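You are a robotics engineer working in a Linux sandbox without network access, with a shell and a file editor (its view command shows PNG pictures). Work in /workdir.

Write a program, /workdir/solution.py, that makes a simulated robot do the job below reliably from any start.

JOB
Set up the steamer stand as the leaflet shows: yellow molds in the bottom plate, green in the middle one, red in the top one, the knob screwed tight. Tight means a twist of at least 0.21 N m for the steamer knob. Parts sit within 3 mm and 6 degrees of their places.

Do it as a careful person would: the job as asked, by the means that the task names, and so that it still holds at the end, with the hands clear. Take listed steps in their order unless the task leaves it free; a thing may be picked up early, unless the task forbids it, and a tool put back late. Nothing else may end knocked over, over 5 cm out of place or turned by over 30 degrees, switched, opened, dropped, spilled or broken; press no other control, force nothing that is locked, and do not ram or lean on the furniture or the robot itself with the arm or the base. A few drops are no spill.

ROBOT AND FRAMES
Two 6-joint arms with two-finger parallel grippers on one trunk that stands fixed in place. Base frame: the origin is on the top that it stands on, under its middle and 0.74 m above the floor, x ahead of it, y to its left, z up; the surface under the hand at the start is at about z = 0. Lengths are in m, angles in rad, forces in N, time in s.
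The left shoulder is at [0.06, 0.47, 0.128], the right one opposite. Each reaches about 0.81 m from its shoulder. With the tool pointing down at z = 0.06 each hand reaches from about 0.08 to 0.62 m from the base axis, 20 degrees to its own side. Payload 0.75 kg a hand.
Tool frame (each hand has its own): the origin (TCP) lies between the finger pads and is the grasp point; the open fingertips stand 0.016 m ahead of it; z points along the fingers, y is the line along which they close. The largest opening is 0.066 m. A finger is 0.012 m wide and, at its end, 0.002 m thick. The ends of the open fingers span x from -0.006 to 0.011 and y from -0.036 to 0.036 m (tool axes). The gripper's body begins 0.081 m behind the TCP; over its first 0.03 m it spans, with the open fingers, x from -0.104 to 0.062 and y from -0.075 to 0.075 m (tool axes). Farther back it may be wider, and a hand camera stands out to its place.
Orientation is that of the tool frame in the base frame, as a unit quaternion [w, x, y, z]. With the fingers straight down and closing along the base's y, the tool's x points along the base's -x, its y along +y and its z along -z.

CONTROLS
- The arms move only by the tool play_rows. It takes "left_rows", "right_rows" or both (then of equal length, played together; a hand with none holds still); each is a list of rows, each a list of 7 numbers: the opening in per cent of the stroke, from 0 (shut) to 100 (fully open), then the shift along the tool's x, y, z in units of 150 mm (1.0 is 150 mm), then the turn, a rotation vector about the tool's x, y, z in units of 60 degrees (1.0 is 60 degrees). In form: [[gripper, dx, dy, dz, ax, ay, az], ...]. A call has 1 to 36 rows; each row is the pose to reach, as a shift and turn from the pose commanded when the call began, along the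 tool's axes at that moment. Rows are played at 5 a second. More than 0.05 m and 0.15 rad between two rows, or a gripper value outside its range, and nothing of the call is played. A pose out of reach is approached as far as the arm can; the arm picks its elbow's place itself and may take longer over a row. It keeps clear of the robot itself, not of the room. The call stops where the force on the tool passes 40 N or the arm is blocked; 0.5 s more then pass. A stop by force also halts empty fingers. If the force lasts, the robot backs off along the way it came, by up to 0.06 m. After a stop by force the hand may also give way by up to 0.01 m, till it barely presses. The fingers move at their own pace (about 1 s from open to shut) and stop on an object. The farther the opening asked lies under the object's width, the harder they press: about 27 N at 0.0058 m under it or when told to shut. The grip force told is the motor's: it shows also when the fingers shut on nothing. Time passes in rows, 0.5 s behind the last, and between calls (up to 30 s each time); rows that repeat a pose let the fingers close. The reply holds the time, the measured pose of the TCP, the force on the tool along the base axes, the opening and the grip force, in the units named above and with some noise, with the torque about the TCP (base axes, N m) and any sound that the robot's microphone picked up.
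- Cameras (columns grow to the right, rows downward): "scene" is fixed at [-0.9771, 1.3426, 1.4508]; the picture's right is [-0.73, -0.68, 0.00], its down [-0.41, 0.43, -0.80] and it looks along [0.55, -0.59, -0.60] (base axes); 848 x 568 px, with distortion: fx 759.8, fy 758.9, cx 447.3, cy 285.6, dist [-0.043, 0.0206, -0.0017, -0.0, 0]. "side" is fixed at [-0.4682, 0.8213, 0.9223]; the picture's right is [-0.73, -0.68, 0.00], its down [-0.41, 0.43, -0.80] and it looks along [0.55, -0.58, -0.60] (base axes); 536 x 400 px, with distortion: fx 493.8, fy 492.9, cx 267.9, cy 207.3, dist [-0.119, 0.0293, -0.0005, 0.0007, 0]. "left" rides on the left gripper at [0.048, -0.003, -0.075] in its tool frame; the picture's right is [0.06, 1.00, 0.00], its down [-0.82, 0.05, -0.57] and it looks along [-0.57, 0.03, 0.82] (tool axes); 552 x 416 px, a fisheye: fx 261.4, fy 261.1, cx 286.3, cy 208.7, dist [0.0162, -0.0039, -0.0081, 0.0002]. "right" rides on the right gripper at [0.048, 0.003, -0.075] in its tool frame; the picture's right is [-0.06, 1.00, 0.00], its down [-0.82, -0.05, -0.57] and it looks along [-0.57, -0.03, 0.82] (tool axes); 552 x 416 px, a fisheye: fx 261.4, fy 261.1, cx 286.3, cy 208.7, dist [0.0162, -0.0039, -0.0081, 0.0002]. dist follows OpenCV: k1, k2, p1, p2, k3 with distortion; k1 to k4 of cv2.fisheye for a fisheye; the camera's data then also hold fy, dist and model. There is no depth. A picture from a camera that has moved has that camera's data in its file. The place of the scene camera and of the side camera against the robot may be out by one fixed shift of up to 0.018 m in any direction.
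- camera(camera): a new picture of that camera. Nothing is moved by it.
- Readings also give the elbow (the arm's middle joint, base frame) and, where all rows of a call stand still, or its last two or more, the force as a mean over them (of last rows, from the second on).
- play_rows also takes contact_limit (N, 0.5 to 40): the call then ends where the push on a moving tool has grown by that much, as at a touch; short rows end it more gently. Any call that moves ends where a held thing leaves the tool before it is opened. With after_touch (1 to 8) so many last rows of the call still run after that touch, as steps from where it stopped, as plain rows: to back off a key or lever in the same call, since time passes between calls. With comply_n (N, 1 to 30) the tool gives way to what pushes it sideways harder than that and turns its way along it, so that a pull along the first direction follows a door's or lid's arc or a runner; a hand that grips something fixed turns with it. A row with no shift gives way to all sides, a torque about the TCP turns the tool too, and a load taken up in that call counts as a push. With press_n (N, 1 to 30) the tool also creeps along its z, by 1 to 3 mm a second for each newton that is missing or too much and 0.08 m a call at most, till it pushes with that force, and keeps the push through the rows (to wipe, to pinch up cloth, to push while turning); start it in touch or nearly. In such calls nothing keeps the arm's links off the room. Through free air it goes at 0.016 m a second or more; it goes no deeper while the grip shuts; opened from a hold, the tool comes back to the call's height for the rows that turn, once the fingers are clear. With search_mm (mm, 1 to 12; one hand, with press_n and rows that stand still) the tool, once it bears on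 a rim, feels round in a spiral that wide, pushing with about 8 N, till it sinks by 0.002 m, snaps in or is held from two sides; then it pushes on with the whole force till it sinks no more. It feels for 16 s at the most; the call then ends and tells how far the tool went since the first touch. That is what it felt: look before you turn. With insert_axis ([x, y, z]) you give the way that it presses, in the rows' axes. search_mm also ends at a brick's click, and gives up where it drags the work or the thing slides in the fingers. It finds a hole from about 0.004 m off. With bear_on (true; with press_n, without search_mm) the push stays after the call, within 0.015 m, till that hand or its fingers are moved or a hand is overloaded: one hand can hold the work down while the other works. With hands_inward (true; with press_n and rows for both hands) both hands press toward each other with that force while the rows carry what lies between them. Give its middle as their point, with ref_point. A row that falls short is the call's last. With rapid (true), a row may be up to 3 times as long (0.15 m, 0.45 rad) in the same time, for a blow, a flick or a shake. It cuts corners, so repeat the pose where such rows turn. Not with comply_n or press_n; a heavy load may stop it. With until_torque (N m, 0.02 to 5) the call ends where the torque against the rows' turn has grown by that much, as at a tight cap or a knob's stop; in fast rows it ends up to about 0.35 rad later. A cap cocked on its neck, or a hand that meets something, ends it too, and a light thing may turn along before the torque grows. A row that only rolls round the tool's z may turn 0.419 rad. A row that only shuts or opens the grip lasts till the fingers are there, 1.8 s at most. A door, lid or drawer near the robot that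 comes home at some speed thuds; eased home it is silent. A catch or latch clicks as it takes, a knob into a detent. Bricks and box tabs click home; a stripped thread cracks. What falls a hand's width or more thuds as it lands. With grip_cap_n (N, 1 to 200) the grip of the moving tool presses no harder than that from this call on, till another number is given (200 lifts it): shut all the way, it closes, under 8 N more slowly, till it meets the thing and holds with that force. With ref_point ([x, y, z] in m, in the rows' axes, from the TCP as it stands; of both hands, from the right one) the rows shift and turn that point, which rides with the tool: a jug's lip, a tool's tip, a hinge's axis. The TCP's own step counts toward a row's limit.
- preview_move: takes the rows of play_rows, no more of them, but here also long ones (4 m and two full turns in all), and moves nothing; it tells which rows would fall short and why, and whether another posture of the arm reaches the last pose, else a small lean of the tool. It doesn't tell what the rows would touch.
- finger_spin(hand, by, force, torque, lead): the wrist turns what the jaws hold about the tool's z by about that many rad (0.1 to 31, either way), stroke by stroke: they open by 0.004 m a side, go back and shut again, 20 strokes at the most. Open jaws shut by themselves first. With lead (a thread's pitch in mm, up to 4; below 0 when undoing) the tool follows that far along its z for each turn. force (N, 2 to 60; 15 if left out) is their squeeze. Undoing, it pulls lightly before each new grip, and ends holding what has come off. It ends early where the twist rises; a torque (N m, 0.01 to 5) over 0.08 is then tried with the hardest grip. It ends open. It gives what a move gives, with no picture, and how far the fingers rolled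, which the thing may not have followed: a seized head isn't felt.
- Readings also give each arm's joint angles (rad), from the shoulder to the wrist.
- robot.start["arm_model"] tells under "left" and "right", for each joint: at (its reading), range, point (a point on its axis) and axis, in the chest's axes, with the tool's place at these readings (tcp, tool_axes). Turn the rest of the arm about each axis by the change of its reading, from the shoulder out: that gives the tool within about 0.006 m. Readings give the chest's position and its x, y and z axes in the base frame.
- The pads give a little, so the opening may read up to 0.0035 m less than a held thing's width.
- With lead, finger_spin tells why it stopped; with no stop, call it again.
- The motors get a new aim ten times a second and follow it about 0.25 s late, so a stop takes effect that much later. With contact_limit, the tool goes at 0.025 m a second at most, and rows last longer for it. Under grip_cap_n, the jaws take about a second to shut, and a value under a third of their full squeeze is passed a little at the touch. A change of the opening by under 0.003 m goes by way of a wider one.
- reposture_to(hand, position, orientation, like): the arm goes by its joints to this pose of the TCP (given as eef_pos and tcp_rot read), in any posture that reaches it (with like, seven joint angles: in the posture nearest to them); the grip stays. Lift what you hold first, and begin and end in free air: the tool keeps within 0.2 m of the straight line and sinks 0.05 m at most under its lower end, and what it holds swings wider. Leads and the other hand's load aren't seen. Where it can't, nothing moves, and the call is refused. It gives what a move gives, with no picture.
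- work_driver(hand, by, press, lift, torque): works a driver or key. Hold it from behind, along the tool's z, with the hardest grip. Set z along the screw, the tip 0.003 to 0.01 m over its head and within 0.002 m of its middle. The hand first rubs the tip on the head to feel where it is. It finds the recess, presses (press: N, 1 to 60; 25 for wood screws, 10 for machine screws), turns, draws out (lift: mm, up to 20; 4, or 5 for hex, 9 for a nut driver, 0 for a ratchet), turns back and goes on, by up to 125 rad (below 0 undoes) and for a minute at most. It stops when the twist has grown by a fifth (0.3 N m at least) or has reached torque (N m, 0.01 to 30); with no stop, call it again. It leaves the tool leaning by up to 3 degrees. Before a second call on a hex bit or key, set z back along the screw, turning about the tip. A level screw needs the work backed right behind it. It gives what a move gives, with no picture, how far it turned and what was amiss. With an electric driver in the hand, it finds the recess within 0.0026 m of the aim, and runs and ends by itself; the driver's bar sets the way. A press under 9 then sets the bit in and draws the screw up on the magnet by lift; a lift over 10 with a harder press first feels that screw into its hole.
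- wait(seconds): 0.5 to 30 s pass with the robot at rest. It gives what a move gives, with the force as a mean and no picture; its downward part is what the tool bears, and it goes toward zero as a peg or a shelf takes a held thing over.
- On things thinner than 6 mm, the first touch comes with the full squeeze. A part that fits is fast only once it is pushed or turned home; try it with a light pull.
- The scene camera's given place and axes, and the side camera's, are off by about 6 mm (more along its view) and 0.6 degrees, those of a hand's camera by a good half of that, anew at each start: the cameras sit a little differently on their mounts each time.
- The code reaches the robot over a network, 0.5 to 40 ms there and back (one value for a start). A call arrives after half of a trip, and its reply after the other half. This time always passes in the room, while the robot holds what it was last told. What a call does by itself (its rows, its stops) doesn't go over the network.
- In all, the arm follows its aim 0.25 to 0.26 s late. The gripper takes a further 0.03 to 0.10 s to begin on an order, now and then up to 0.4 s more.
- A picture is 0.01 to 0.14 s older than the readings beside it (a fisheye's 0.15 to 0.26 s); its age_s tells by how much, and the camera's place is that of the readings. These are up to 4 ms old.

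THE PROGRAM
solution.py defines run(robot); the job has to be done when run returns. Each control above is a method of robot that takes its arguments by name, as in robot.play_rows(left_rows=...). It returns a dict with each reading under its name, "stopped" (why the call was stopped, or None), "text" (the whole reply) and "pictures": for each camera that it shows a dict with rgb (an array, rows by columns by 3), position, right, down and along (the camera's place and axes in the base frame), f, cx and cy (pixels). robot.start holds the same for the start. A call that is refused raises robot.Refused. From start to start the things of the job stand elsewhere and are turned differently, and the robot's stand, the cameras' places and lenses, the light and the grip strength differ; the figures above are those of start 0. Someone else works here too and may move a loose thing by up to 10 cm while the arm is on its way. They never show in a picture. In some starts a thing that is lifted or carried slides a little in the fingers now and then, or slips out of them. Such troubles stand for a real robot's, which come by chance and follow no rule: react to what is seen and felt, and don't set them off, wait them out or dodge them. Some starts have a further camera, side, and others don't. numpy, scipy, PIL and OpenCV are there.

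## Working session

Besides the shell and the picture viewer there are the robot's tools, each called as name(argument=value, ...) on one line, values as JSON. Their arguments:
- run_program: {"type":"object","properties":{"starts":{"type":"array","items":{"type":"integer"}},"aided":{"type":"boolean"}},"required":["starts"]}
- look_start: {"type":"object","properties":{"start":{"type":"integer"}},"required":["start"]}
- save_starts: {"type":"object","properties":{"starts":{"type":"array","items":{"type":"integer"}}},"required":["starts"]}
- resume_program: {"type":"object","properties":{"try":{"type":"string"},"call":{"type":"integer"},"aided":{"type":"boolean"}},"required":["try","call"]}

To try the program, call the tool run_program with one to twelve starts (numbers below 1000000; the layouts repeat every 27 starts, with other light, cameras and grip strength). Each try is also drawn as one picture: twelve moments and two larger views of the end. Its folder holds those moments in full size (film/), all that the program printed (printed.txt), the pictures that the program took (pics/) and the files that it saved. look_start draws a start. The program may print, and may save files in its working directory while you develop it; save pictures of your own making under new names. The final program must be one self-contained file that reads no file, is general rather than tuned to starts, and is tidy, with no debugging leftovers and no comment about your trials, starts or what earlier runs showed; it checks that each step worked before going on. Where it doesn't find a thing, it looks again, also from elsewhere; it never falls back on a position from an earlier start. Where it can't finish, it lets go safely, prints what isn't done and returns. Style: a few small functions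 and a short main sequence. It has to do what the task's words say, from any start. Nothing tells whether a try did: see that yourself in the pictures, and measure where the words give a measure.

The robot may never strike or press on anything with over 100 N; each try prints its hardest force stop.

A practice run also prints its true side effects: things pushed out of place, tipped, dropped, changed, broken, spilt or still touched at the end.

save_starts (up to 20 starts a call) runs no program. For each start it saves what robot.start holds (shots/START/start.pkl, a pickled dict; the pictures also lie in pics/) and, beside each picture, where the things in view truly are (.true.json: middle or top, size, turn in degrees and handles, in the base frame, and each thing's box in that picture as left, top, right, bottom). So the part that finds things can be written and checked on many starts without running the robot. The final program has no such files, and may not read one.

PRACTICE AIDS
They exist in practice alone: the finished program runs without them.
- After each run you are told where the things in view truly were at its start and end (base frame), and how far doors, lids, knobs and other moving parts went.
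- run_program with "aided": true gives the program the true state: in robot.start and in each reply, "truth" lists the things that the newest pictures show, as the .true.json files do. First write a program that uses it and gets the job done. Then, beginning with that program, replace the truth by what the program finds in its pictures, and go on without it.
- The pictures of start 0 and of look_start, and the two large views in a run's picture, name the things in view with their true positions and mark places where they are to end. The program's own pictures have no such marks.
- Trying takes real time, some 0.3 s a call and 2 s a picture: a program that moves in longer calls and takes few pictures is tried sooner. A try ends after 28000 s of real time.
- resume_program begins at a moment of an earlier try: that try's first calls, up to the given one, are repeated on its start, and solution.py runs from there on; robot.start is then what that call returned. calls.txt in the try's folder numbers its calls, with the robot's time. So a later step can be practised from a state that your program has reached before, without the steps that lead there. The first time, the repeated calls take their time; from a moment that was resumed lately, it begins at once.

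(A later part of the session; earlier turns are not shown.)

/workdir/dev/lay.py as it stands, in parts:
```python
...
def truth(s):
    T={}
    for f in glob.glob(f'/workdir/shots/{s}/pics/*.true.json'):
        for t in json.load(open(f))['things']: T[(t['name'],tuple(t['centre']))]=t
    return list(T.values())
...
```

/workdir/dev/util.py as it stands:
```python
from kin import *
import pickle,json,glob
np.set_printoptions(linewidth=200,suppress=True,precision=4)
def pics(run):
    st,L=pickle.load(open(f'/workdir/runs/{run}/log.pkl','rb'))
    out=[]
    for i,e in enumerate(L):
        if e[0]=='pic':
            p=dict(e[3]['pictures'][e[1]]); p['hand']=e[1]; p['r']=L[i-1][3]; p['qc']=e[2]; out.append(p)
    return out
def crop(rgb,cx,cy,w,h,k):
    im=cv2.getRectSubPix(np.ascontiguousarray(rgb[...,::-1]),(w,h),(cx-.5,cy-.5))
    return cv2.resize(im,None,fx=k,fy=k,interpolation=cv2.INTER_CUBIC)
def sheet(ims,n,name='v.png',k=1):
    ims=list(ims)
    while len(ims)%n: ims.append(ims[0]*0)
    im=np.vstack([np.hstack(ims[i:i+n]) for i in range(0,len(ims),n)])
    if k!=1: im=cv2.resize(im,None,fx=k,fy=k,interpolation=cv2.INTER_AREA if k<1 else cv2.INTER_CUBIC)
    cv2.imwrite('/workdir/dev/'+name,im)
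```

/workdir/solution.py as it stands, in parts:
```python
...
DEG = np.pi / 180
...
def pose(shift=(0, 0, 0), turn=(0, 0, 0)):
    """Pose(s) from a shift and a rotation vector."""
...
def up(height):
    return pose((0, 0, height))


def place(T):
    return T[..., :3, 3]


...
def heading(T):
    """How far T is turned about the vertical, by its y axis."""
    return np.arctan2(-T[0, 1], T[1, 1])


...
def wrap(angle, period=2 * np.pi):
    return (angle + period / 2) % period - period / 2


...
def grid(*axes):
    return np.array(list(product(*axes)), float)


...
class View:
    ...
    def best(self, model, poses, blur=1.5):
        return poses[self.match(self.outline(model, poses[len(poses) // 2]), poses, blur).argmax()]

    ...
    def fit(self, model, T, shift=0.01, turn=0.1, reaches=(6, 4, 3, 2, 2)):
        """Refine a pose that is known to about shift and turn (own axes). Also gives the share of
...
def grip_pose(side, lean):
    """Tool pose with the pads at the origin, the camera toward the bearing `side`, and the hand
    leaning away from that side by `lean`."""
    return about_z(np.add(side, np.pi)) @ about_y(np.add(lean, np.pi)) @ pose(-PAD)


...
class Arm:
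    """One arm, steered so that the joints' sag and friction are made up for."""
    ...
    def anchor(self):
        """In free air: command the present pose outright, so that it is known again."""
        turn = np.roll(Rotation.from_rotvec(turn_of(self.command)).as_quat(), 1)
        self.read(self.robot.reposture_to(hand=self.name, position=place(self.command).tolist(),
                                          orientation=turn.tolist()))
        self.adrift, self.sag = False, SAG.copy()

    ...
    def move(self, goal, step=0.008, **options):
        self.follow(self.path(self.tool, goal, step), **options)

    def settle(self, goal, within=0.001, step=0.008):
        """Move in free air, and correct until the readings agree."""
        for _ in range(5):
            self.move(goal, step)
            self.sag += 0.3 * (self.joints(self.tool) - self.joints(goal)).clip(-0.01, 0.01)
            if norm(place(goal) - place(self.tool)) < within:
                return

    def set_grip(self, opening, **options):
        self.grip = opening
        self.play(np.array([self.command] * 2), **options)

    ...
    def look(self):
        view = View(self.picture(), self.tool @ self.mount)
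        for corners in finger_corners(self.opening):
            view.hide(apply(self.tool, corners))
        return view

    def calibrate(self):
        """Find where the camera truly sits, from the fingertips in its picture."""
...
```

View /workdir/dev/v.png

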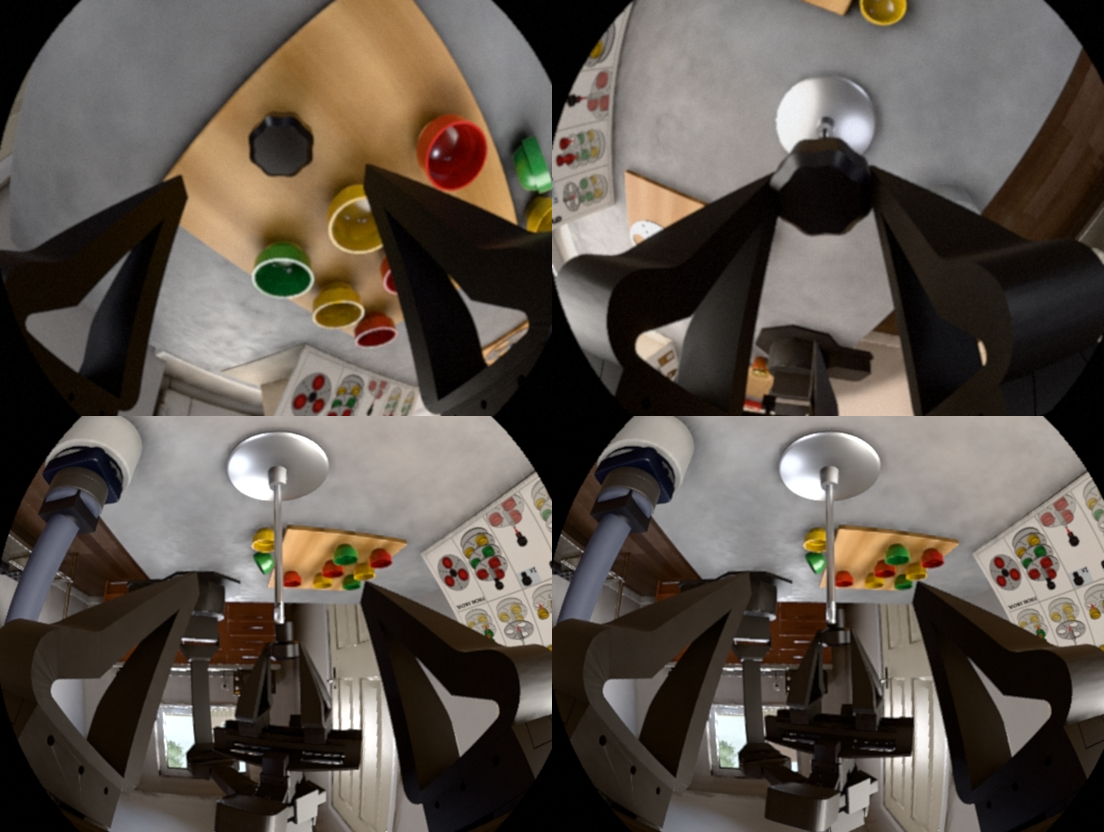

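```bash
cd /workdir; cat > dev/exp3.py <<'EOF'
import pickle
def brief(r,h):
    keep=[l for l in r['text'].split('\n') if not l.startswith(('left','right','chest'))]
    print('  ',keep,*[r[h+k] for k in('_eef_pos','_force','_moment','_opening')],r[h+'_joint angles'][-1])
def tr(robot,cam='right'):
    r=robot.camera(camera=cam); T=r['truth']
    print('   TRUE',[(t['name'][-4:],t['centre'],t['yaw'],t['tilt']) for t in T if t['name'][-4:] in('foot','knob')]); return {t['name'][-4:]:np.array(t['centre']) for t in T}
def run(robot):
    L,R=Arm(robot,'left'),Arm(robot,'right')
    T0={t['name']:np.array(t['centre']) for t in robot.start['truth']}
    for a in (L,R): a.move(up(.03)@a.tool); a.anchor(); print(a.calibrate())
    F=pose((*T0['steamer foot'][:2],0))
    L.move(F@pose((-.02,.11,.2))@grip_pose(100*DEG,-45*DEG),.03)
    K=pose((*T0['steamer knob'][:2],.045))
    R.settle(K@up(.04)@grip_pose(-130*DEG,0),step=.03)
    v=R.look(); K=v.best(knob_outline,K@pose(*np.hsplit(grid(*[np.arange(-8,9,1)/1000]*2,[0],[0],[0],np.arange(0,45,5)*DEG),2))); K,s=v.fit(knob_outline,K,(.005,.005,.002),(.02,.02,.2),(3,2,2)); print(K.round(4),s)
    h=heading(K)+22.5*DEG; side=-130*DEG+wrap(h+130*DEG,45*DEG)
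    R.settle(pose(place(K))@up(-.011)@grip_pose(side,0)); R.set_grip(0); brief(R.reply,'right')
    R.move(up(.2)@R.tool,.02)
    goal=F@pose((0,0,.212))@grip_pose(-60*DEG,0)
    R.settle(up(.02)@goal,step=.02)
    for i in range(3):
        R.settle(goal,.0005); T=tr(robot,'left'); goal=pose((*(T['foot']-T['knob'])[:2],0))@goal
    for k in range(1,5):
        R.move(up(-.003*k)@goal,.002); brief(R.reply,'right'); tr(robot,'left')
    R.set_grip(.045); tr(robot,'left')
    for k in range(9):
        r=robot.finger_spin(hand='right',by=6.28 if k<3 else 20,lead=1.25,torque=.25); brief(r,'right'); tr(robot,'left')
EOF
cat src/[a-d]_*.py dev/exp3.py > solution.py
```

```text
(no output)
```

run_program(starts=[7], aided=true)

```text
start 7: the program crashed; ended at 47 s after 32 calls; force stops 1, the hardest at 40 N; side effects: st knob is still touched; picture: runs/007_start7/film.png
truly, at the start (base frame, m): steamer foot middle [0.197, -0.049, 0.091], turned 129.0 degrees; steamer plate middle [0.276, 0.344, 0.033], turned -90.0 degrees; batter mold middle [0.2, -0.196, 0.014], turned -90.0 degrees; batter mold middle [0.34, -0.344, 0.024], turned -90.0 degrees; batter mold middle [0.41, -0.277, 0.024], turned -90.0 degrees; steamer plate middle [0.276, 0.196, 0.033], turned -90.0 degrees; batter mold middle [0.206, -0.273, 0.018], turned -19.0 degrees; batter mold middle [0.34, -0.21, 0.024], turned -90.0 degrees; batter mold middle [0.41, -0.344, 0.024], turned -90.0 degrees; steamer plate middle [0.406, 0.27, 0.033], turned -30.0 degrees; batter mold middle [0.27, -0.344, 0.024], turned -90.0 degrees; batter mold middle [0.34, -0.277, 0.024], turned -90.0 degrees; batter mold middle [0.41, -0.21, 0.024], turned -90.0 degrees; steamer knob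 middle [0.34, -0.415, 0.028], turned -90.0 degrees; steamer mold board middle [0.34, -0.31, 0.005], turned -90.0 degrees; steamer stand leaflet middle [0.606, 0.004, 0.133], turned -90.0 degrees
truly, at the end (base frame, m): steamer foot middle [0.197, -0.049, 0.091], turned 129.0 degrees; steamer plate middle [0.276, 0.344, 0.033], turned -90.0 degrees; batter mold middle [0.2, -0.196, 0.014], turned -90.0 degrees; batter mold middle [0.34, -0.344, 0.024], turned -90.0 degrees; batter mold middle [0.41, -0.277, 0.024], turned -90.0 degrees; steamer plate middle [0.276, 0.196, 0.033], turned -90.0 degrees; batter mold middle [0.206, -0.273, 0.018], turned -19.0 degrees; batter mold middle [0.34, -0.21, 0.024], turned -90.0 degrees; batter mold middle [0.41, -0.344, 0.024], turned -90.0 degrees; steamer plate middle [0.406, 0.27, 0.033], turned -30.0 degrees; batter mold middle [0.27, -0.344, 0.024], turned -90.0 degrees; batter mold middle [0.34, -0.277, 0.024], turned -90.0 degrees; batter mold middle [0.41, -0.21, 0.024], turned -90.0 degrees; steamer knob middle [0.204, -0.052, 0.208], turned -20.0 degrees; steamer plate board middle [0.34, 0.27, 0.005], turned -90.0 degrees; steamer mold board middle [0.34, -0.31, 0.005], turned -90.0 degrees
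True
True
[[ 0.9143 -0.405  -0.0056  0.3388]
 [ 0.4049  0.9143 -0.0114 -0.4128]
 [ 0.0097  0.0082  0.9999  0.0475]
 [ 0.      0.      0.      1.    ]] 0.90625
   ['t: 18.8'] [0.3402, -0.4105, 0.0459] [-1.8, -1.2, 0.8] [-0.05, 0.02, 0.01] 0.0312 -0.597
   TRUE [('foot', [0.197, -0.049, 0.091], 129.0, 0), ('knob', [0.207, -0.051, 0.21], -19.0, 1)]
   TRUE [('foot', [0.197, -0.049, 0.091], 129.0, 0), ('knob', [0.204, -0.052, 0.206], -20.0, 1)]
Traceback (most recent call last):
  File "solution.py", line 421, in run
    R.settle(goal,.0005); T=tr(robot,'left'); goal=pose((*(T['foot']-T['knob'])[:2],0))@goal
    ~~~~~~~~^^^^^^^^^^^^
  File "solution.py", line 372, in settle
    self.move(goal, step)
    ~~~~~~~~~^^^^^^^^^^^^
  File "solution.py", line 367, in move
    self.follow(self.path(self.tool, goal, step), **options)
    ~~~~~~~~~~~^^^^^^^^^^^^^^^^^^^^^^^^^^^^^^^^^^^^^^^^^^^^^
  File "solution.py", line 359, in follow
    self.play(self.forward(np.vstack([commands[:2].mean(0), commands[1:], commands[-1]])), **options)
    ~~~~~~~~~^^^^^^^^^^^^^^^^^^^^^^^^^^^^^^^^^^^^^^^^^^^^^^^^^^^^^^^^^^^^^^^^^^^^^^^^^^^^^^^^^^^^^^^^
  File "solution.py", line 346, in play
    raise Trouble(f"the {self.name} arm stopped: {self.reply['stopped']}")
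<run_path>.Trouble: the right arm stopped: stopped in row 5 (right hand): the force on the tool passed its limit at 40 N (the readings are from after the stop) (hand on the other arm); the commanded pose is now the measured one
```

```bash
cd /workdir; sed -i 's/pose((-.02,.11,.2))@grip_pose(100\*DEG,-45\*DEG)/pose((-.02,.14,.17))@grip_pose(100*DEG,-55*DEG)/; s/for k in range(1,5):/for k in range(1,6):/' dev/exp3.py; cat src/[a-d]_*.py dev/exp3.py > solution.py
```

```text
(no output)
```

run_program(starts=[7], aided=true)

```text
start 7: the program ran to its end; ended at 204 s after 63 calls; force stops 0; side effects: none; picture: runs/008_start7/film.png
truly, at the start (base frame, m): steamer foot middle [0.197, -0.049, 0.091], turned 129.0 degrees; steamer plate middle [0.276, 0.344, 0.033], turned -90.0 degrees; batter mold middle [0.2, -0.196, 0.014], turned -90.0 degrees; batter mold middle [0.34, -0.344, 0.024], turned -90.0 degrees; batter mold middle [0.41, -0.277, 0.024], turned -90.0 degrees; steamer plate middle [0.276, 0.196, 0.033], turned -90.0 degrees; batter mold middle [0.206, -0.273, 0.018], turned -19.0 degrees; batter mold middle [0.34, -0.21, 0.024], turned -90.0 degrees; batter mold middle [0.41, -0.344, 0.024], turned -90.0 degrees; steamer plate middle [0.406, 0.27, 0.033], turned -30.0 degrees; batter mold middle [0.27, -0.344, 0.024], turned -90.0 degrees; batter mold middle [0.34, -0.277, 0.024], turned -90.0 degrees; batter mold middle [0.41, -0.21, 0.024], turned -90.0 degrees; steamer knob middle [0.34, -0.415, 0.028], turned -90.0 degrees; steamer mold board middle [0.34, -0.31, 0.005], turned -90.0 degrees; steamer stand leaflet middle [0.606, 0.004, 0.133], turned -90.0 degrees
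truly, at the end (base frame, m): steamer foot middle [0.197, -0.05, 0.091], turned 128.0 degrees; steamer plate middle [0.276, 0.344, 0.033], turned -90.0 degrees; batter mold middle [0.2, -0.196, 0.014], turned -90.0 degrees; batter mold middle [0.34, -0.344, 0.024], turned -90.0 degrees; batter mold middle [0.41, -0.277, 0.024], turned -90.0 degrees; steamer plate middle [0.276, 0.196, 0.033], turned -90.0 degrees; batter mold middle [0.206, -0.273, 0.018], turned -19.0 degrees; batter mold middle [0.34, -0.21, 0.024], turned -90.0 degrees; batter mold middle [0.41, -0.344, 0.024], turned -90.0 degrees; steamer plate middle [0.406, 0.27, 0.033], turned -30.0 degrees; batter mold middle [0.27, -0.344, 0.024], turned -90.0 degrees; batter mold middle [0.34, -0.277, 0.024], turned -90.0 degrees; batter mold middle [0.41, -0.21, 0.024], turned -90.0 degrees; steamer knob middle [0.197, -0.05, 0.189], turned 146.0 degrees; steamer plate board middle [0.34, 0.27, 0.005], turned -90.0 degrees; steamer mold board middle [0.34, -0.31, 0.005], turned -90.0 degrees
0, 0), ('knob', [0.197, -0.048, 0.19], -16.0, 0)]
   ['t: 124.3', 'fingers rolled: 3.543', 'strokes: 5'] [0.1959, -0.048, 0.2087] [0.2, 3.0, -0.5] [0.04, -0.06, 0.12] 0.0655 3.047
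   TRUE [('foot', [0.197, -0.05, 0.091], 128.0, 0), ('knob', [0.197, -0.05, 0.189], 147.0, 0)]
   ['t: 186.8', 'stopped: the force on the tool changed by as much as was asked; the commanded pose is now the measured one', 'fingers rolled: 0.035', 'strokes: 2'] [0.1956, -0.0471, 0.2218] [-1.8, -6.3, -4.9] [0.08, 0.0, 0.04] 0.0655 3.047
   TRUE [('foot', [0.197, -0.05, 0.091], 128.0, 0), ('knob', [0.197, -0.05, 0.189], 147.0, 0)]
   ['t: 191.9', 'fingers rolled: 0.0', 'strokes: 0', 'stopped: the jaws are shut, and hold nothing'] [0.1935, -0.0453, 0.2252] [-1.0, -4.7, -2.1] [0.05, 0.04, -0.01] 0.0 3.047
   TRUE [('foot', [0.197, -0.05, 0.091], 128.0, 0), ('knob', [0.197, -0.05, 0.189], 146.0, 0)]
   ['t: 193.9', 'fingers rolled: 0.0', 'strokes: 0', 'stopped: the jaws are shut, and hold nothing'] [0.1937, -0.0453, 0.2252] [-2.0, -4.2, -1.9] [0.1, 0.04, 0.06] 0.0 3.047
   TRUE [('foot', [0.197, -0.05, 0.091], 128.0, 0), ('knob', [0.197, -0.05, 0.189], 146.0, 0)]
   ['t: 195.9', 'fingers rolled: 0.0', 'strokes: 0', 'stopped: the jaws are shut, and hold nothing'] [0.1939, -0.0452, 0.2252] [-0.3, -3.6, -2.0] [0.07, 0.04, 0.08] 0.0 3.047
   TRUE [('foot', [0.197, -0.05, 0.091], 128.0, 0), ('knob', [0.197, -0.05, 0.189], 146.0, 0)]
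   ['t: 197.9', 'fingers rolled: 0.0', 'strokes: 0', 'stopped: the jaws are shut, and hold nothing'] [0.194, -0.0452, 0.2252] [-1.7, -2.0, -1.0] [0.05, 0.02, 0.05] 0.0 3.047
   TRUE [('foot', [0.197, -0.05, 0.091], 128.0, 0), ('knob', [0.197, -0.05, 0.189], 146.0, 0)]
   ['t: 199.9', 'fingers rolled: 0.0', 'strokes: 0', 'stopped: the jaws are shut, and hold nothing'] [0.1944, -0.0452, 0.2255] [-0.5, -3.0, -1.1] [0.03, 0.02, 0.05] 0.0 3.047
   TRUE [('foot', [0.197, -0.05, 0.091], 128.0, 0), ('knob', [0.197, -0.05, 0.189], 146.0, 0)]
   ['t: 202.0', 'fingers rolled: 0.0', 'strokes: 0', 'stopped: the jaws are shut, and hold nothing'] [0.1945, -0.0452, 0.2255] [-1.5, -3.3, -0.9] [0.09, 0.03, 0.04] 0.0 3.047
   TRUE [('foot', [0.197, -0.05, 0.091], 128.0, 0), ('knob', [0.197, -0.05, 0.189], 146.0, 0)]
   ['t: 204.0', 'fingers rolled: 0.0', 'strokes: 0', 'stopped: the jaws are shut, and hold nothing'] [0.1946, -0.0451, 0.2255] [-0.9, -3.7, -0.6] [0.06, 0.05, 0.03] 0.0 3.047
   TRUE [('foot', [0.197, -0.05, 0.091], 128.0, 0), ('knob', [0.197, -0.05, 0.189], 146.0, 0)]
```

View /workdir/runs/007_start7/film.png

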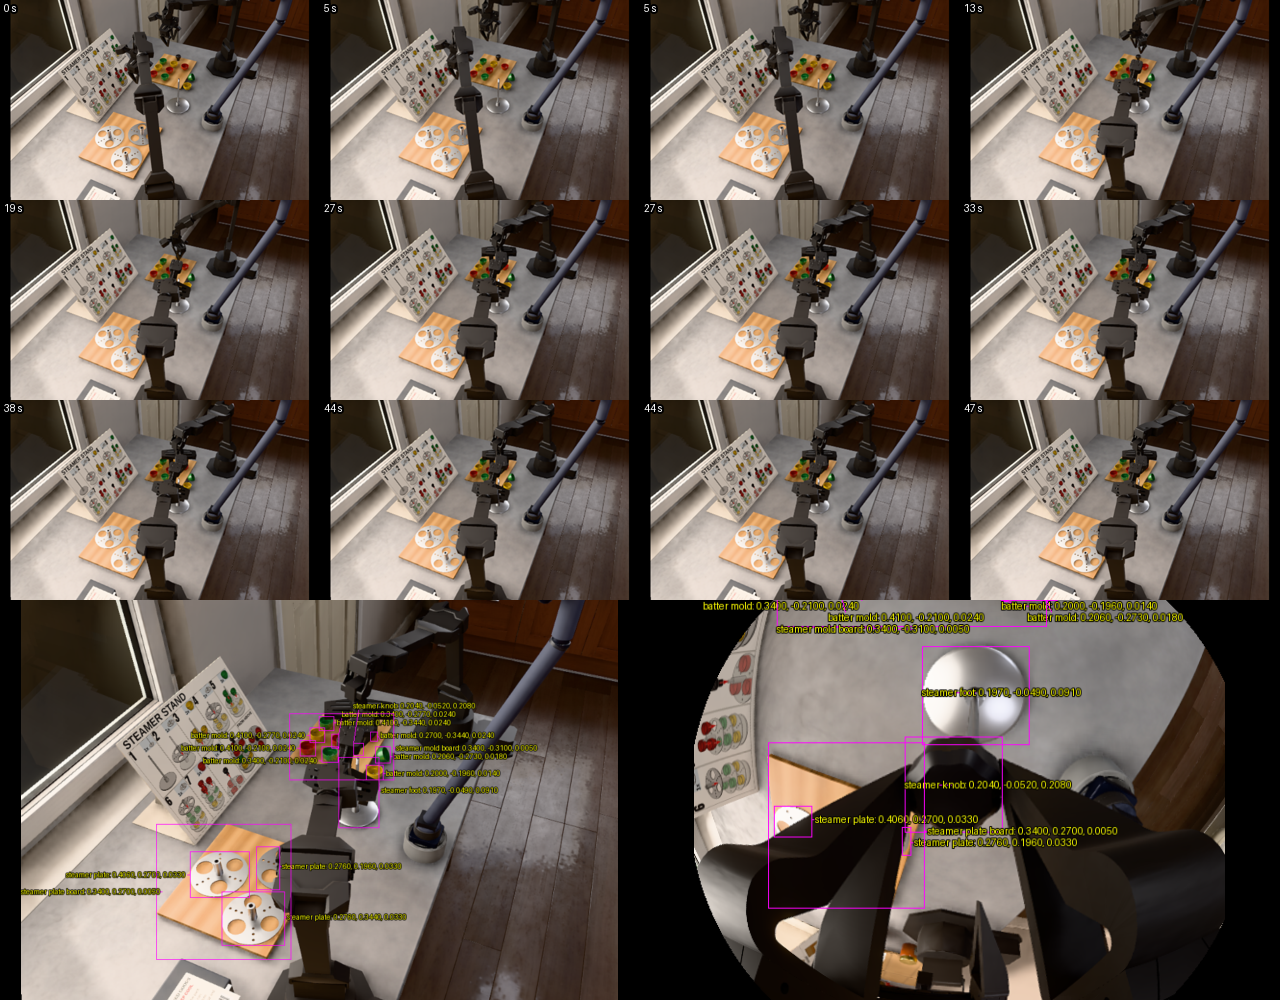

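```bash
cd /workdir; head -n 28 runs/008_start7/printed.txt; tail -n 22 runs/008_start7/calls.txt | cut -c1-200
```

```text
True
True
[[ 0.915  -0.4035 -0.0057  0.3388]
 [ 0.4034  0.9149 -0.0119 -0.4124]
 [ 0.01    0.0086  0.9999  0.0474]
 [ 0.      0.      0.      1.    ]] 0.90625
   ['t: 19.0'] [0.341, -0.4092, 0.0469] [0.1, 1.2, 0.6] [-0.04, -0.06, 0.03] 0.0312 -0.599
   TRUE [('foot', [0.197, -0.049, 0.091], 129.0, 0), ('knob', [0.199, -0.049, 0.201], -17.0, 1)]
   TRUE [('foot', [0.197, -0.049, 0.091], 129.0, 0), ('knob', [0.198, -0.049, 0.202], -17.0, 1)]
   TRUE [('foot', [0.197, -0.049, 0.091], 129.0, 0), ('knob', [0.196, -0.049, 0.201], -17.0, 1)]
   ['t: 45.8'] [0.192, -0.0441, 0.2185] [1.4, 6.7, 2.5] [-0.04, -0.04, -0.09] 0.0312 -0.827
   TRUE [('foot', [0.197, -0.049, 0.091], 129.0, 0), ('knob', [0.197, -0.047, 0.198], -17.0, 1)]
   ['t: 47.1'] [0.1922, -0.0446, 0.2178] [0.8, 7.2, 4.5] [-0.08, 0.05, -0.09] 0.0312 -0.827
   TRUE [('foot', [0.197, -0.049, 0.091], 129.0, 0), ('knob', [0.197, -0.048, 0.197], -17.0, 1)]
   ['t: 48.6'] [0.192, -0.045, 0.2138] [1.5, 4.5, 2.7] [-0.1, 0.03, -0.05] 0.0312 -0.827
   TRUE [('foot', [0.197, -0.049, 0.091], 129.0, 0), ('knob', [0.197, -0.048, 0.193], -17.0, 1)]
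   ['t: 49.9'] [0.192, -0.0454, 0.212] [-0.9, -0.2, 1.7] [-0.08, 0.1, -0.05] 0.0312 -0.827
   TRUE [('foot', [0.197, -0.049, 0.091], 129.0, 0), ('knob', [0.197, -0.049, 0.191], -17.0, 1)]
   ['t: 51.4'] [0.1926, -0.0452, 0.2104] [1.4, 5.6, 11.4] [-0.44, 0.31, -0.08] 0.0312 -0.827
   TRUE [('foot', [0.197, -0.048, 0.091], 129.0, 0), ('knob', [0.197, -0.048, 0.19], -16.0, 0)]
   TRUE [('foot', [0.197, -0.048, 0.091], 129.0, 0), ('knob', [0.197, -0.048, 0.19], -16.0, 0)]
   ['t: 124.3', 'fingers rolled: 3.543', 'strokes: 5'] [0.1959, -0.048, 0.2087] [0.2, 3.0, -0.5] [0.04, -0.06, 0.12] 0.0655 3.047
   TRUE [('foot', [0.197, -0.05, 0.091], 128.0, 0), ('knob', [0.197, -0.05, 0.189], 147.0, 0)]
   ['t: 186.8', 'stopped: the force on the tool changed by as much as was asked; the commanded pose is now the measured one', 'fingers rolled: 0.035', 'strokes: 2'] [0.1956, -0.0471, 0.2218] [-1.8, -6.3, -4.9] [0.08, 0.0, 0.04] 0.0655 3.047
   TRUE [('foot', [0.197, -0.05, 0.091], 128.0, 0), ('knob', [0.197, -0.05, 0.189], 147.0, 0)]
   ['t: 191.9', 'fingers rolled: 0.0', 'strokes: 0', 'stopped: the jaws are shut, and hold nothing'] [0.1935, -0.0453, 0.2252] [-1.0, -4.7, -2.1] [0.05, 0.04, -0.01] 0.0 3.047
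   TRUE [('foot', [0.197, -0.05, 0.091], 128.0, 0), ('knob', [0.197, -0.05, 0.189], 146.0, 0)]
   ['t: 193.9', 'fingers rolled: 0.0', 'strokes: 0', 'stopped: the jaws are shut, and hold nothing'] [0.1937, -0.0453, 0.2252] [-2.0, -4.2, -1.9] [0.1, 0.04, 0.06] 0.0 3.047
42 51.4 s play_rows
43 51.5 s camera
44 52.6 s play_rows
45 52.6 s camera
46 124.3 s finger_spin
47 124.3 s camera
48 186.8 s finger_spin
49 186.8 s camera
50 191.9 s finger_spin
51 191.9 s camera
52 193.9 s finger_spin
53 193.9 s camera
54 195.9 s finger_spin
55 195.9 s camera
56 197.9 s finger_spin
57 197.9 s camera
58 199.9 s finger_spin
59 200.0 s camera
60 202.0 s finger_spin
61 202.0 s camera
62 204.0 s finger_spin
63 204.0 s camera
```

View /workdir/runs/008_start7/film.png

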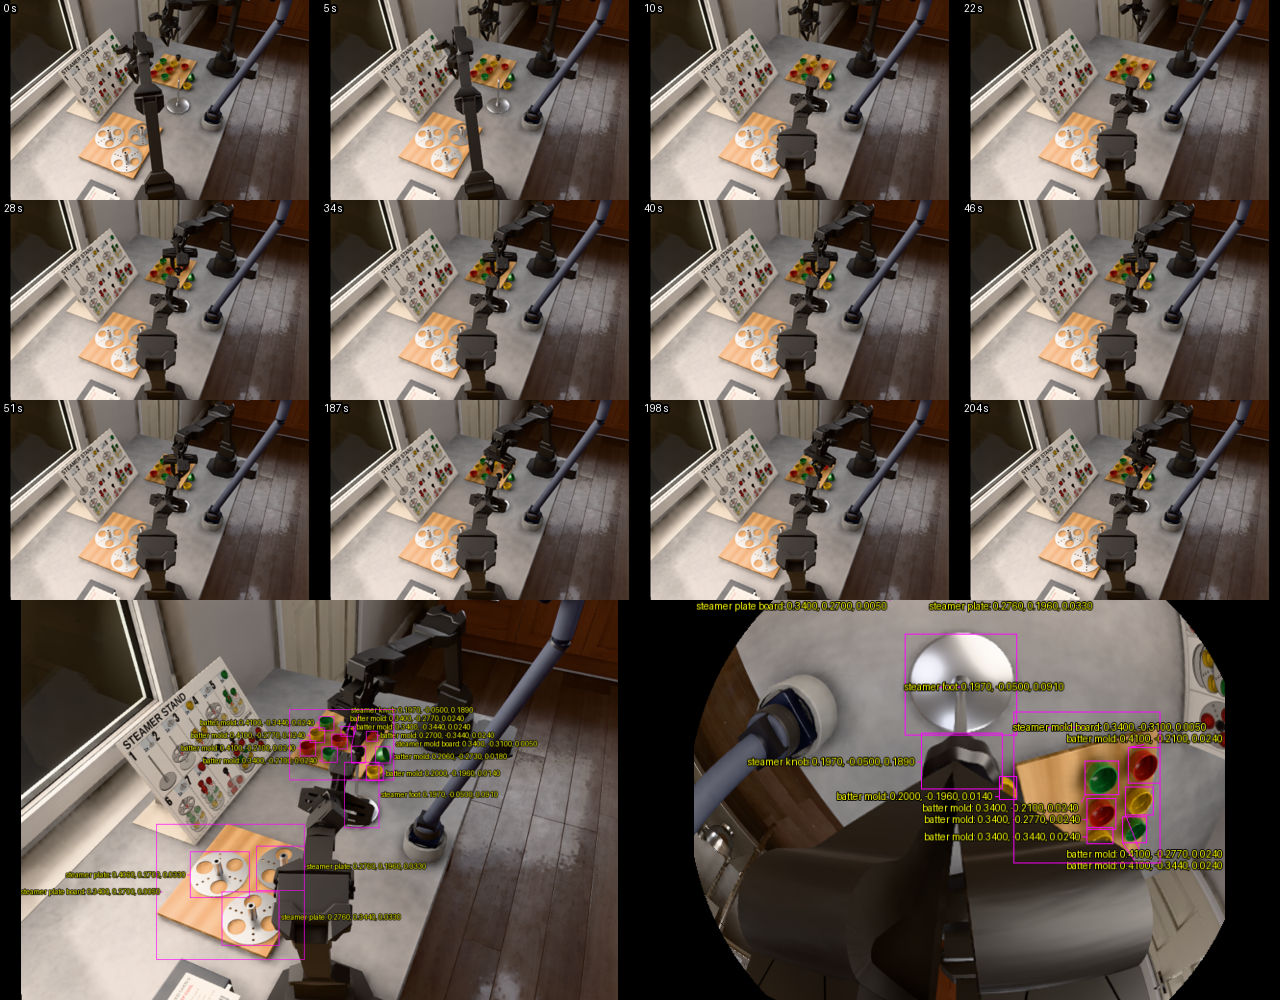

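View /workdir/dev/lay.png

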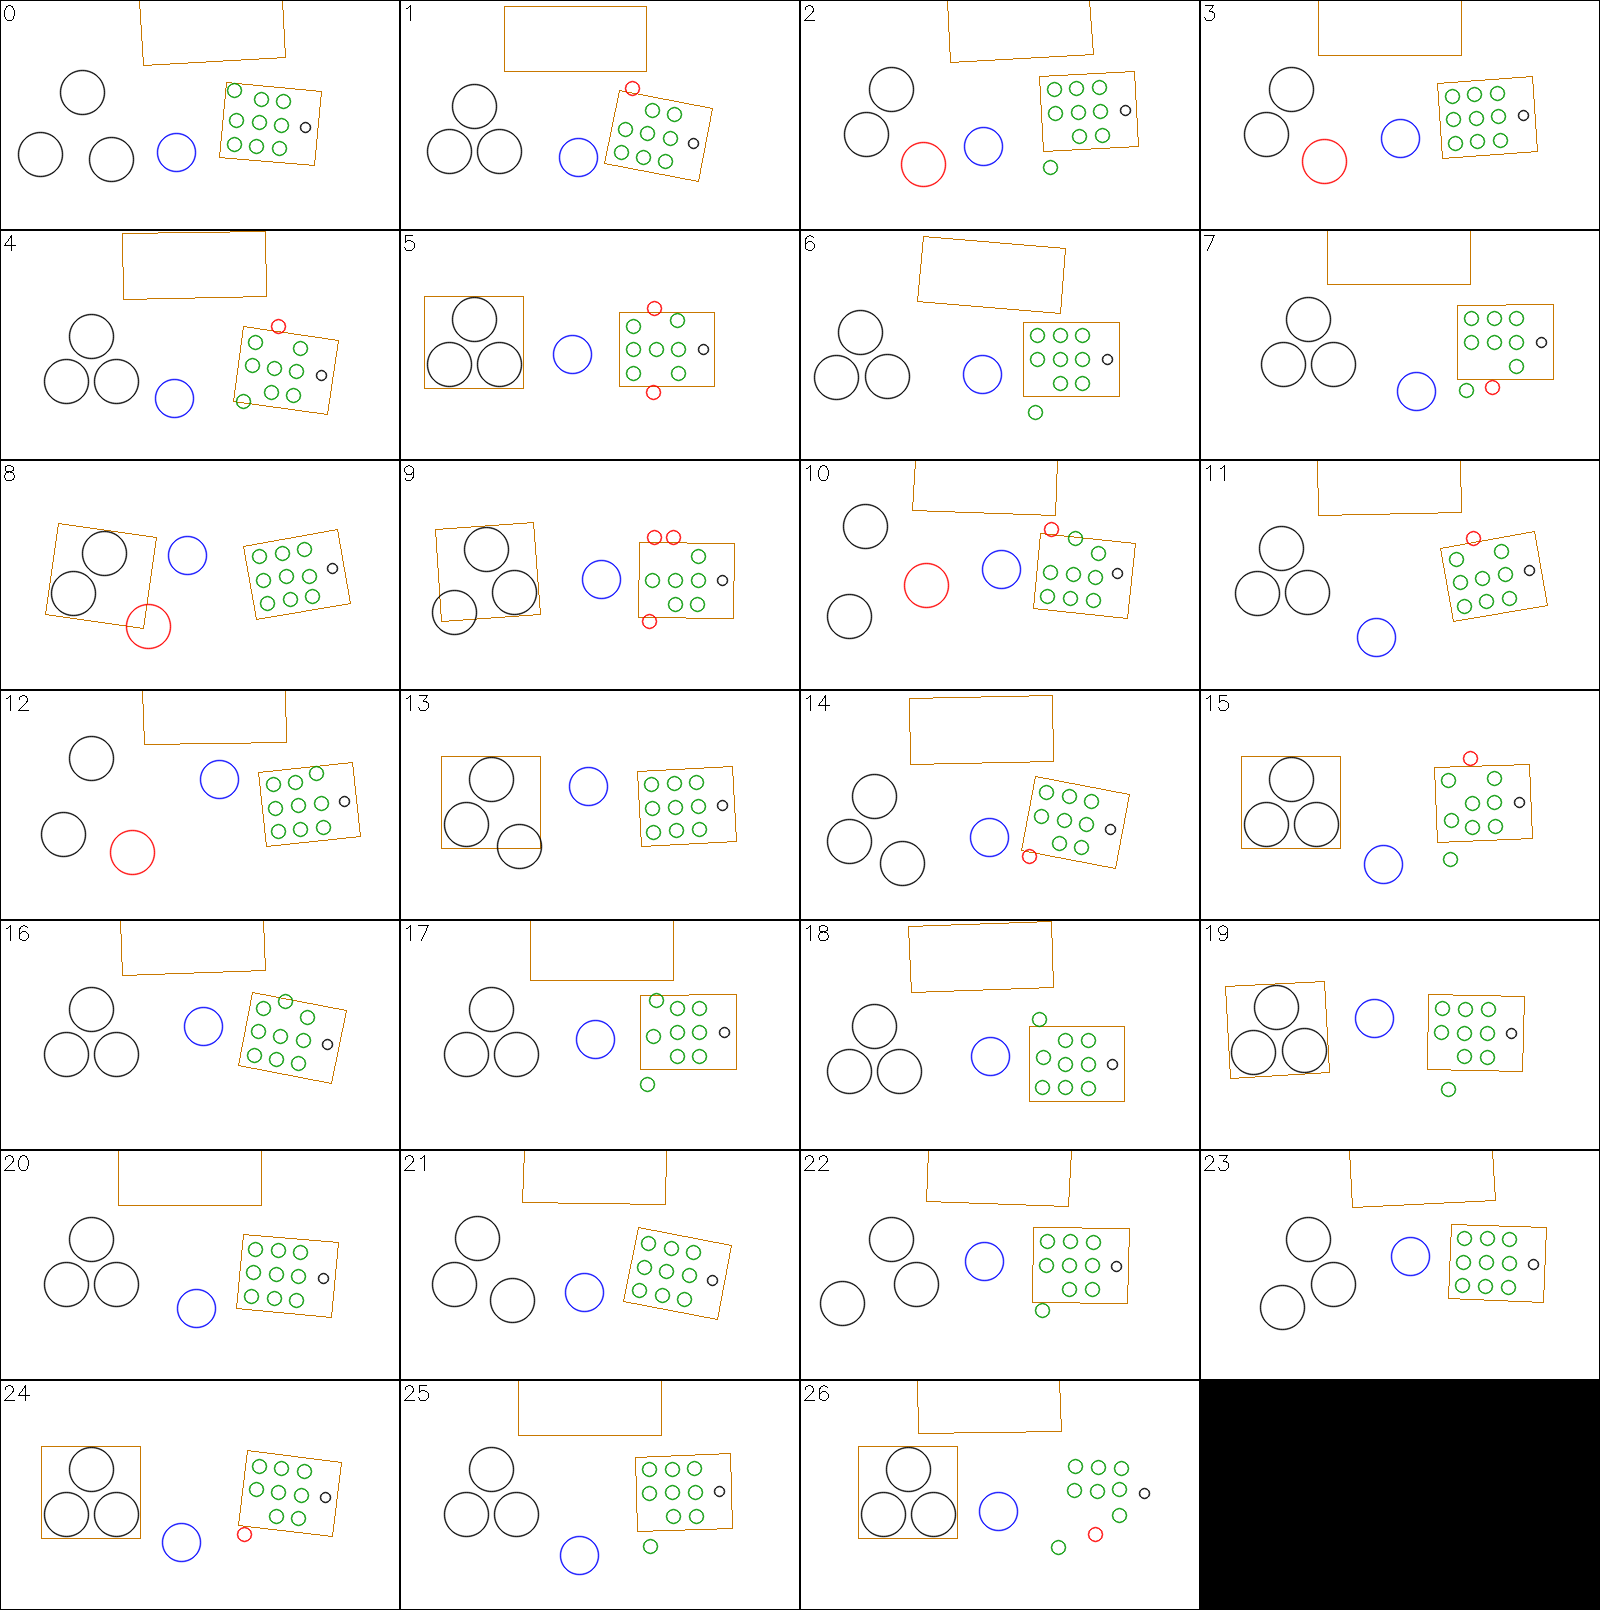

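```bash
cd /workdir/dev; cat vis0.py | head -60; python3 -c "
from lay import *
for s in range(27):
    T=truth(s); f=[t for t in T if 'foot' in t['name']][0]['centre']; l=[t for t in T if 'leaf' in t['name']]
    print(s,f[:2],round(np.hypot(f[0]-.06,f[1]-.47),2),round(np.hypot(f[0]-.06,f[1]+.47),2),[(t['centre'],t['size'],t['yaw']) for t in l])
"; python3 -c "
from lib import *
ims=[pickle.load(open(f'../shots/{s}/start.pkl','rb'))['pictures']['left']['rgb'][...,::-1] for s in range(0,40,2)]
sheet(ims,5,k=.5)"
```

```text
from util import *
from scipy.optimize import least_squares
def apply(T,P): return P@T[:3,:3].T+T[:3,3]
def proj(p,P):
    r=np.hypot(P[...,0],P[...,1])+1e-12; t=np.arctan2(r,P[...,2]); k=p['dist']; t2=t*t
    s=t*(1+t2*(k[0]+t2*(k[1]+t2*(k[2]+t2*k[3]))))/r
    return np.stack([p['cx']+p['f']*s*P[...,0],p['cy']+p['fy']*s*P[...,1]],-1)
def ray(p,uv):
    K=np.array([[p['f'],0,p['cx']],[0,p['fy'],p['cy']],[0,0,1]])
    x=cv2.fisheye.undistortPoints(np.array(uv,float).reshape(-1,1,2),K,np.array(p['dist'])).reshape(-1,2)
    d=np.c_[x,np.ones(len(x))]; return d/np.linalg.norm(d,axis=1)[:,None]
def samp(im,uv): return cv2.remap(im,uv[...,0].astype(np.float32),uv[...,1].astype(np.float32),cv2.INTER_LINEAR)
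def twist(x): return pose(Rot.from_rotvec(x[3:6]).as_matrix(),x[:3])
def circle(c,r,n):
    a=np.arange(n)*2*np.pi/n; u=np.c_[np.cos(a),np.sin(a),0*a]
    return np.c_[np.array(c)+r*u,-u[:,1],u[:,0],0*a]
G0=np.array([.042,.019,.028,.042,.056,.003,.004,.043])
def plate(g=G0,hub=True):
    m=[circle((0,0,0),.066,90)]
    for k in range(3):
        m.append(circle(Rz(k*2*np.pi/3)[:,0]*g[0],g[1],36))
        for j in (2,3,4): m.append(circle(-Rz(k*2*np.pi/3)[:,0]*g[j],g[5],8))
    if hub: m.append(circle((0,0,g[7]),g[6],24))
    return np.vstack(m)
def prep(p):
    im=cv2.GaussianBlur(p['rgb'].astype(np.float32),(0,0),.7); p['im']=im
    p['gx']=cv2.Scharr(im,-1,1,0)/32; p['gy']=cv2.Scharr(im,-1,0,1)/32
def edges(p,T,M,w):
    uv=proj(p,apply(T,M[:,:3])); t=proj(p,apply(T,M[:,:3]+1e-4*M[:,3:6]))-uv
    n=np.c_[t[:,1],-t[:,0]]; n/=np.linalg.norm(n,axis=1)[:,None]
    s=np.arange(-w-1,w+1.01,.5); S=uv[:,None]+s[None,:,None]*n[:,None]
    gx,gy=samp(p['gx'],S),samp(p['gy'],S)
    g=np.linalg.norm(gx*n[:,None,:1]+gy*n[:,None,1:],axis=2); o=np.linalg.norm(gx*n[:,None,1:]-gy*n[:,None,:1],axis=2)
    g=cv2.GaussianBlur(g,(5,1),1.,sigmaY=1e-3)
    pk=(g[:,1:-1]>=g[:,:-2])&(g[:,1:-1]>g[:,2:])&(g[:,1:-1]>2*o[:,1:-1])&(g[:,1:-1]>4)
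    sc=pk*np.sqrt(g[:,1:-1])*np.exp(-.5*(s[1:-1]/w)**2*2)
    i=sc.argmax(1)+1; a=np.arange(len(i)); l,c,r=g[a,i-1],g[a,i],g[a,i+1]
    d=s[i]+.25*(l-r)/np.minimum(l-2*c+r,-1e-6)
    return uv+d[:,None]*n,n,pk.any(1)
def fit(p,T,M,ws=(6,5,4,3,2,1.5)):
    for w in ws:
        e,n,ok=edges(p,T,M,w)
        f=lambda x:np.r_[((proj(p,apply(T@twist(x),M[ok,:3]))-e[ok])*n[ok]).sum(1),x*[20,20,20,5,5,5]]
        o=least_squares(f,np.zeros(6),loss='cauchy',f_scale=w/4,max_nfev=8,x_scale=[1,1,1,10,10,10]); T=T@twist(o.x)
    return T,(np.abs(o.fun[:-6])<.7).sum()/len(M)
def findplates(p,C,z=.012,res=.002):
    xs=np.arange(.05,.6,res); ys=np.arange(0,.62,res)
    X,Y=np.meshgrid(xs,ys); uv=proj(p,apply(inv(C),np.stack([X,Y,0*X+z],-1)))
    im=cv2.GaussianBlur(samp(p['im'],uv),(0,0),.7); gx,gy=cv2.Scharr(im,-1,1,0)/32,cv2.Scharr(im,-1,0,1)/32
    t=((gx+1j*gy)**2).sum(2); t/=np.abs(t)+30
    F=cv2.GaussianBlur(np.dstack([t.real,t.imag]).astype(np.float32),(0,0),1.)
    best=[]
    for a in np.radians(np.arange(0,120,6)):
        M=plate(hub=False); P=M[:,:3]@Rz(a).T; D=M[:,3:]@Rz(a).T; K=np.zeros((71,71,2),np.float32); v=-(D[:,0]+1j*D[:,1])**2
        np.add.at(K,(np.rint(P[:,1]/res+35).astype(int),np.rint(P[:,0]/res+35).astype(int)),np.c_[v.real,v.imag]/len(M))
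        best.append(cv2.filter2D(F[...,0],-1,K[...,0])+cv2.filter2D(F[...,1],-1,K[...,1]))
    best=np.array(best); S=best.max(0); out=[]
    for k in range(4):
        i,j=np.unravel_index(S.argmax(),S.shape); out.append((S[i,j],pose(Rz(np.radians(6*best[:,i,j].argmax())),(xs[j],ys[i],z))))
        S[np.hypot(X-xs[j],Y-ys[i])<.08]=0
0 [0.223, 0.068] 0.43 0.56 [([0.586, -0.038, 0.133], [0.42, 0.193, 0.265], -87.0)]
1 [0.206, 0.064] 0.43 0.55 [([0.556, 0.072, 0.133], [0.42, 0.193, 0.265], -90.0)]
2 [0.241, 0.049] 0.46 0.55 [([0.595, -0.06, 0.133], [0.42, 0.193, 0.265], -87.0)]
3 [0.262, -0.001] 0.51 0.51 [([0.605, 0.03, 0.133], [0.42, 0.193, 0.265], -90.0)]
4 [0.176, 0.076] 0.41 0.56 [([0.567, 0.016, 0.133], [0.42, 0.193, 0.265], -89.0)]
5 [0.303, 0.082] 0.46 0.6 []
6 [0.245, 0.051] 0.46 0.55 [([0.538, 0.024, 0.133], [0.42, 0.193, 0.265], -95.0)]
7 [0.197, -0.049] 0.54 0.44 [([0.606, 0.004, 0.133], [0.42, 0.193, 0.265], -90.0)]
8 [0.391, 0.038] 0.54 0.61 []
9 [0.319, -0.005] 0.54 0.53 []
10 [0.349, -0.003] 0.55 0.55 [([0.612, 0.043, 0.133], [0.42, 0.193, 0.265], -92.0)]
11 [0.149, 0.068] 0.41 0.55 [([0.608, 0.03, 0.133], [0.42, 0.193, 0.265], -89.0)]
12 [0.407, -0.057] 0.63 0.54 [([0.609, -0.044, 0.133], [0.42, 0.193, 0.265], -89.0)]
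13 [0.388, 0.033] 0.55 0.6 []
14 [0.237, 0.032] 0.47 0.53 [([0.553, 0.054, 0.133], [0.42, 0.193, 0.265], -89.0)]
15 [0.158, 0.048] 0.43 0.53 []
16 [0.358, -0.009] 0.56 0.55 [([0.612, 0.021, 0.133], [0.42, 0.193, 0.265], -88.0)]
17 [0.319, 0.012] 0.53 0.55 [([0.59, -0.007, 0.133], [0.42, 0.193, 0.265], -90.0)]
18 [0.27, 0.029] 0.49 0.54 [([0.561, 0.055, 0.133], [0.42, 0.193, 0.265], -88.0)]
19 [0.381, 0.074] 0.51 0.63 []
20 [0.204, 0.01] 0.48 0.5 [([0.605, 0.03, 0.133], [0.42, 0.193, 0.265], -90.0)]
21 [0.252, 0.047] 0.46 0.55 [([0.609, 0.015, 0.133], [0.42, 0.193, 0.265], -91.0)]
22 [0.344, 0.046] 0.51 0.59 [([0.607, 0.004, 0.133], [0.42, 0.193, 0.265], -92.0)]
23 [0.357, -0.031] 0.58 0.53 [([0.608, -0.066, 0.133], [0.42, 0.193, 0.265], -87.0)]
24 [0.193, 0.055] 0.44 0.54 []
25 [0.153, 0.06] 0.42 0.54 [([0.605, 0.03, 0.133], [0.42, 0.193, 0.265], -90.0)]
26 [0.285, 0.004] 0.52 0.52 [([0.613, 0.032, 0.133], [0.42, 0.193, 0.265], -89.0)]
```

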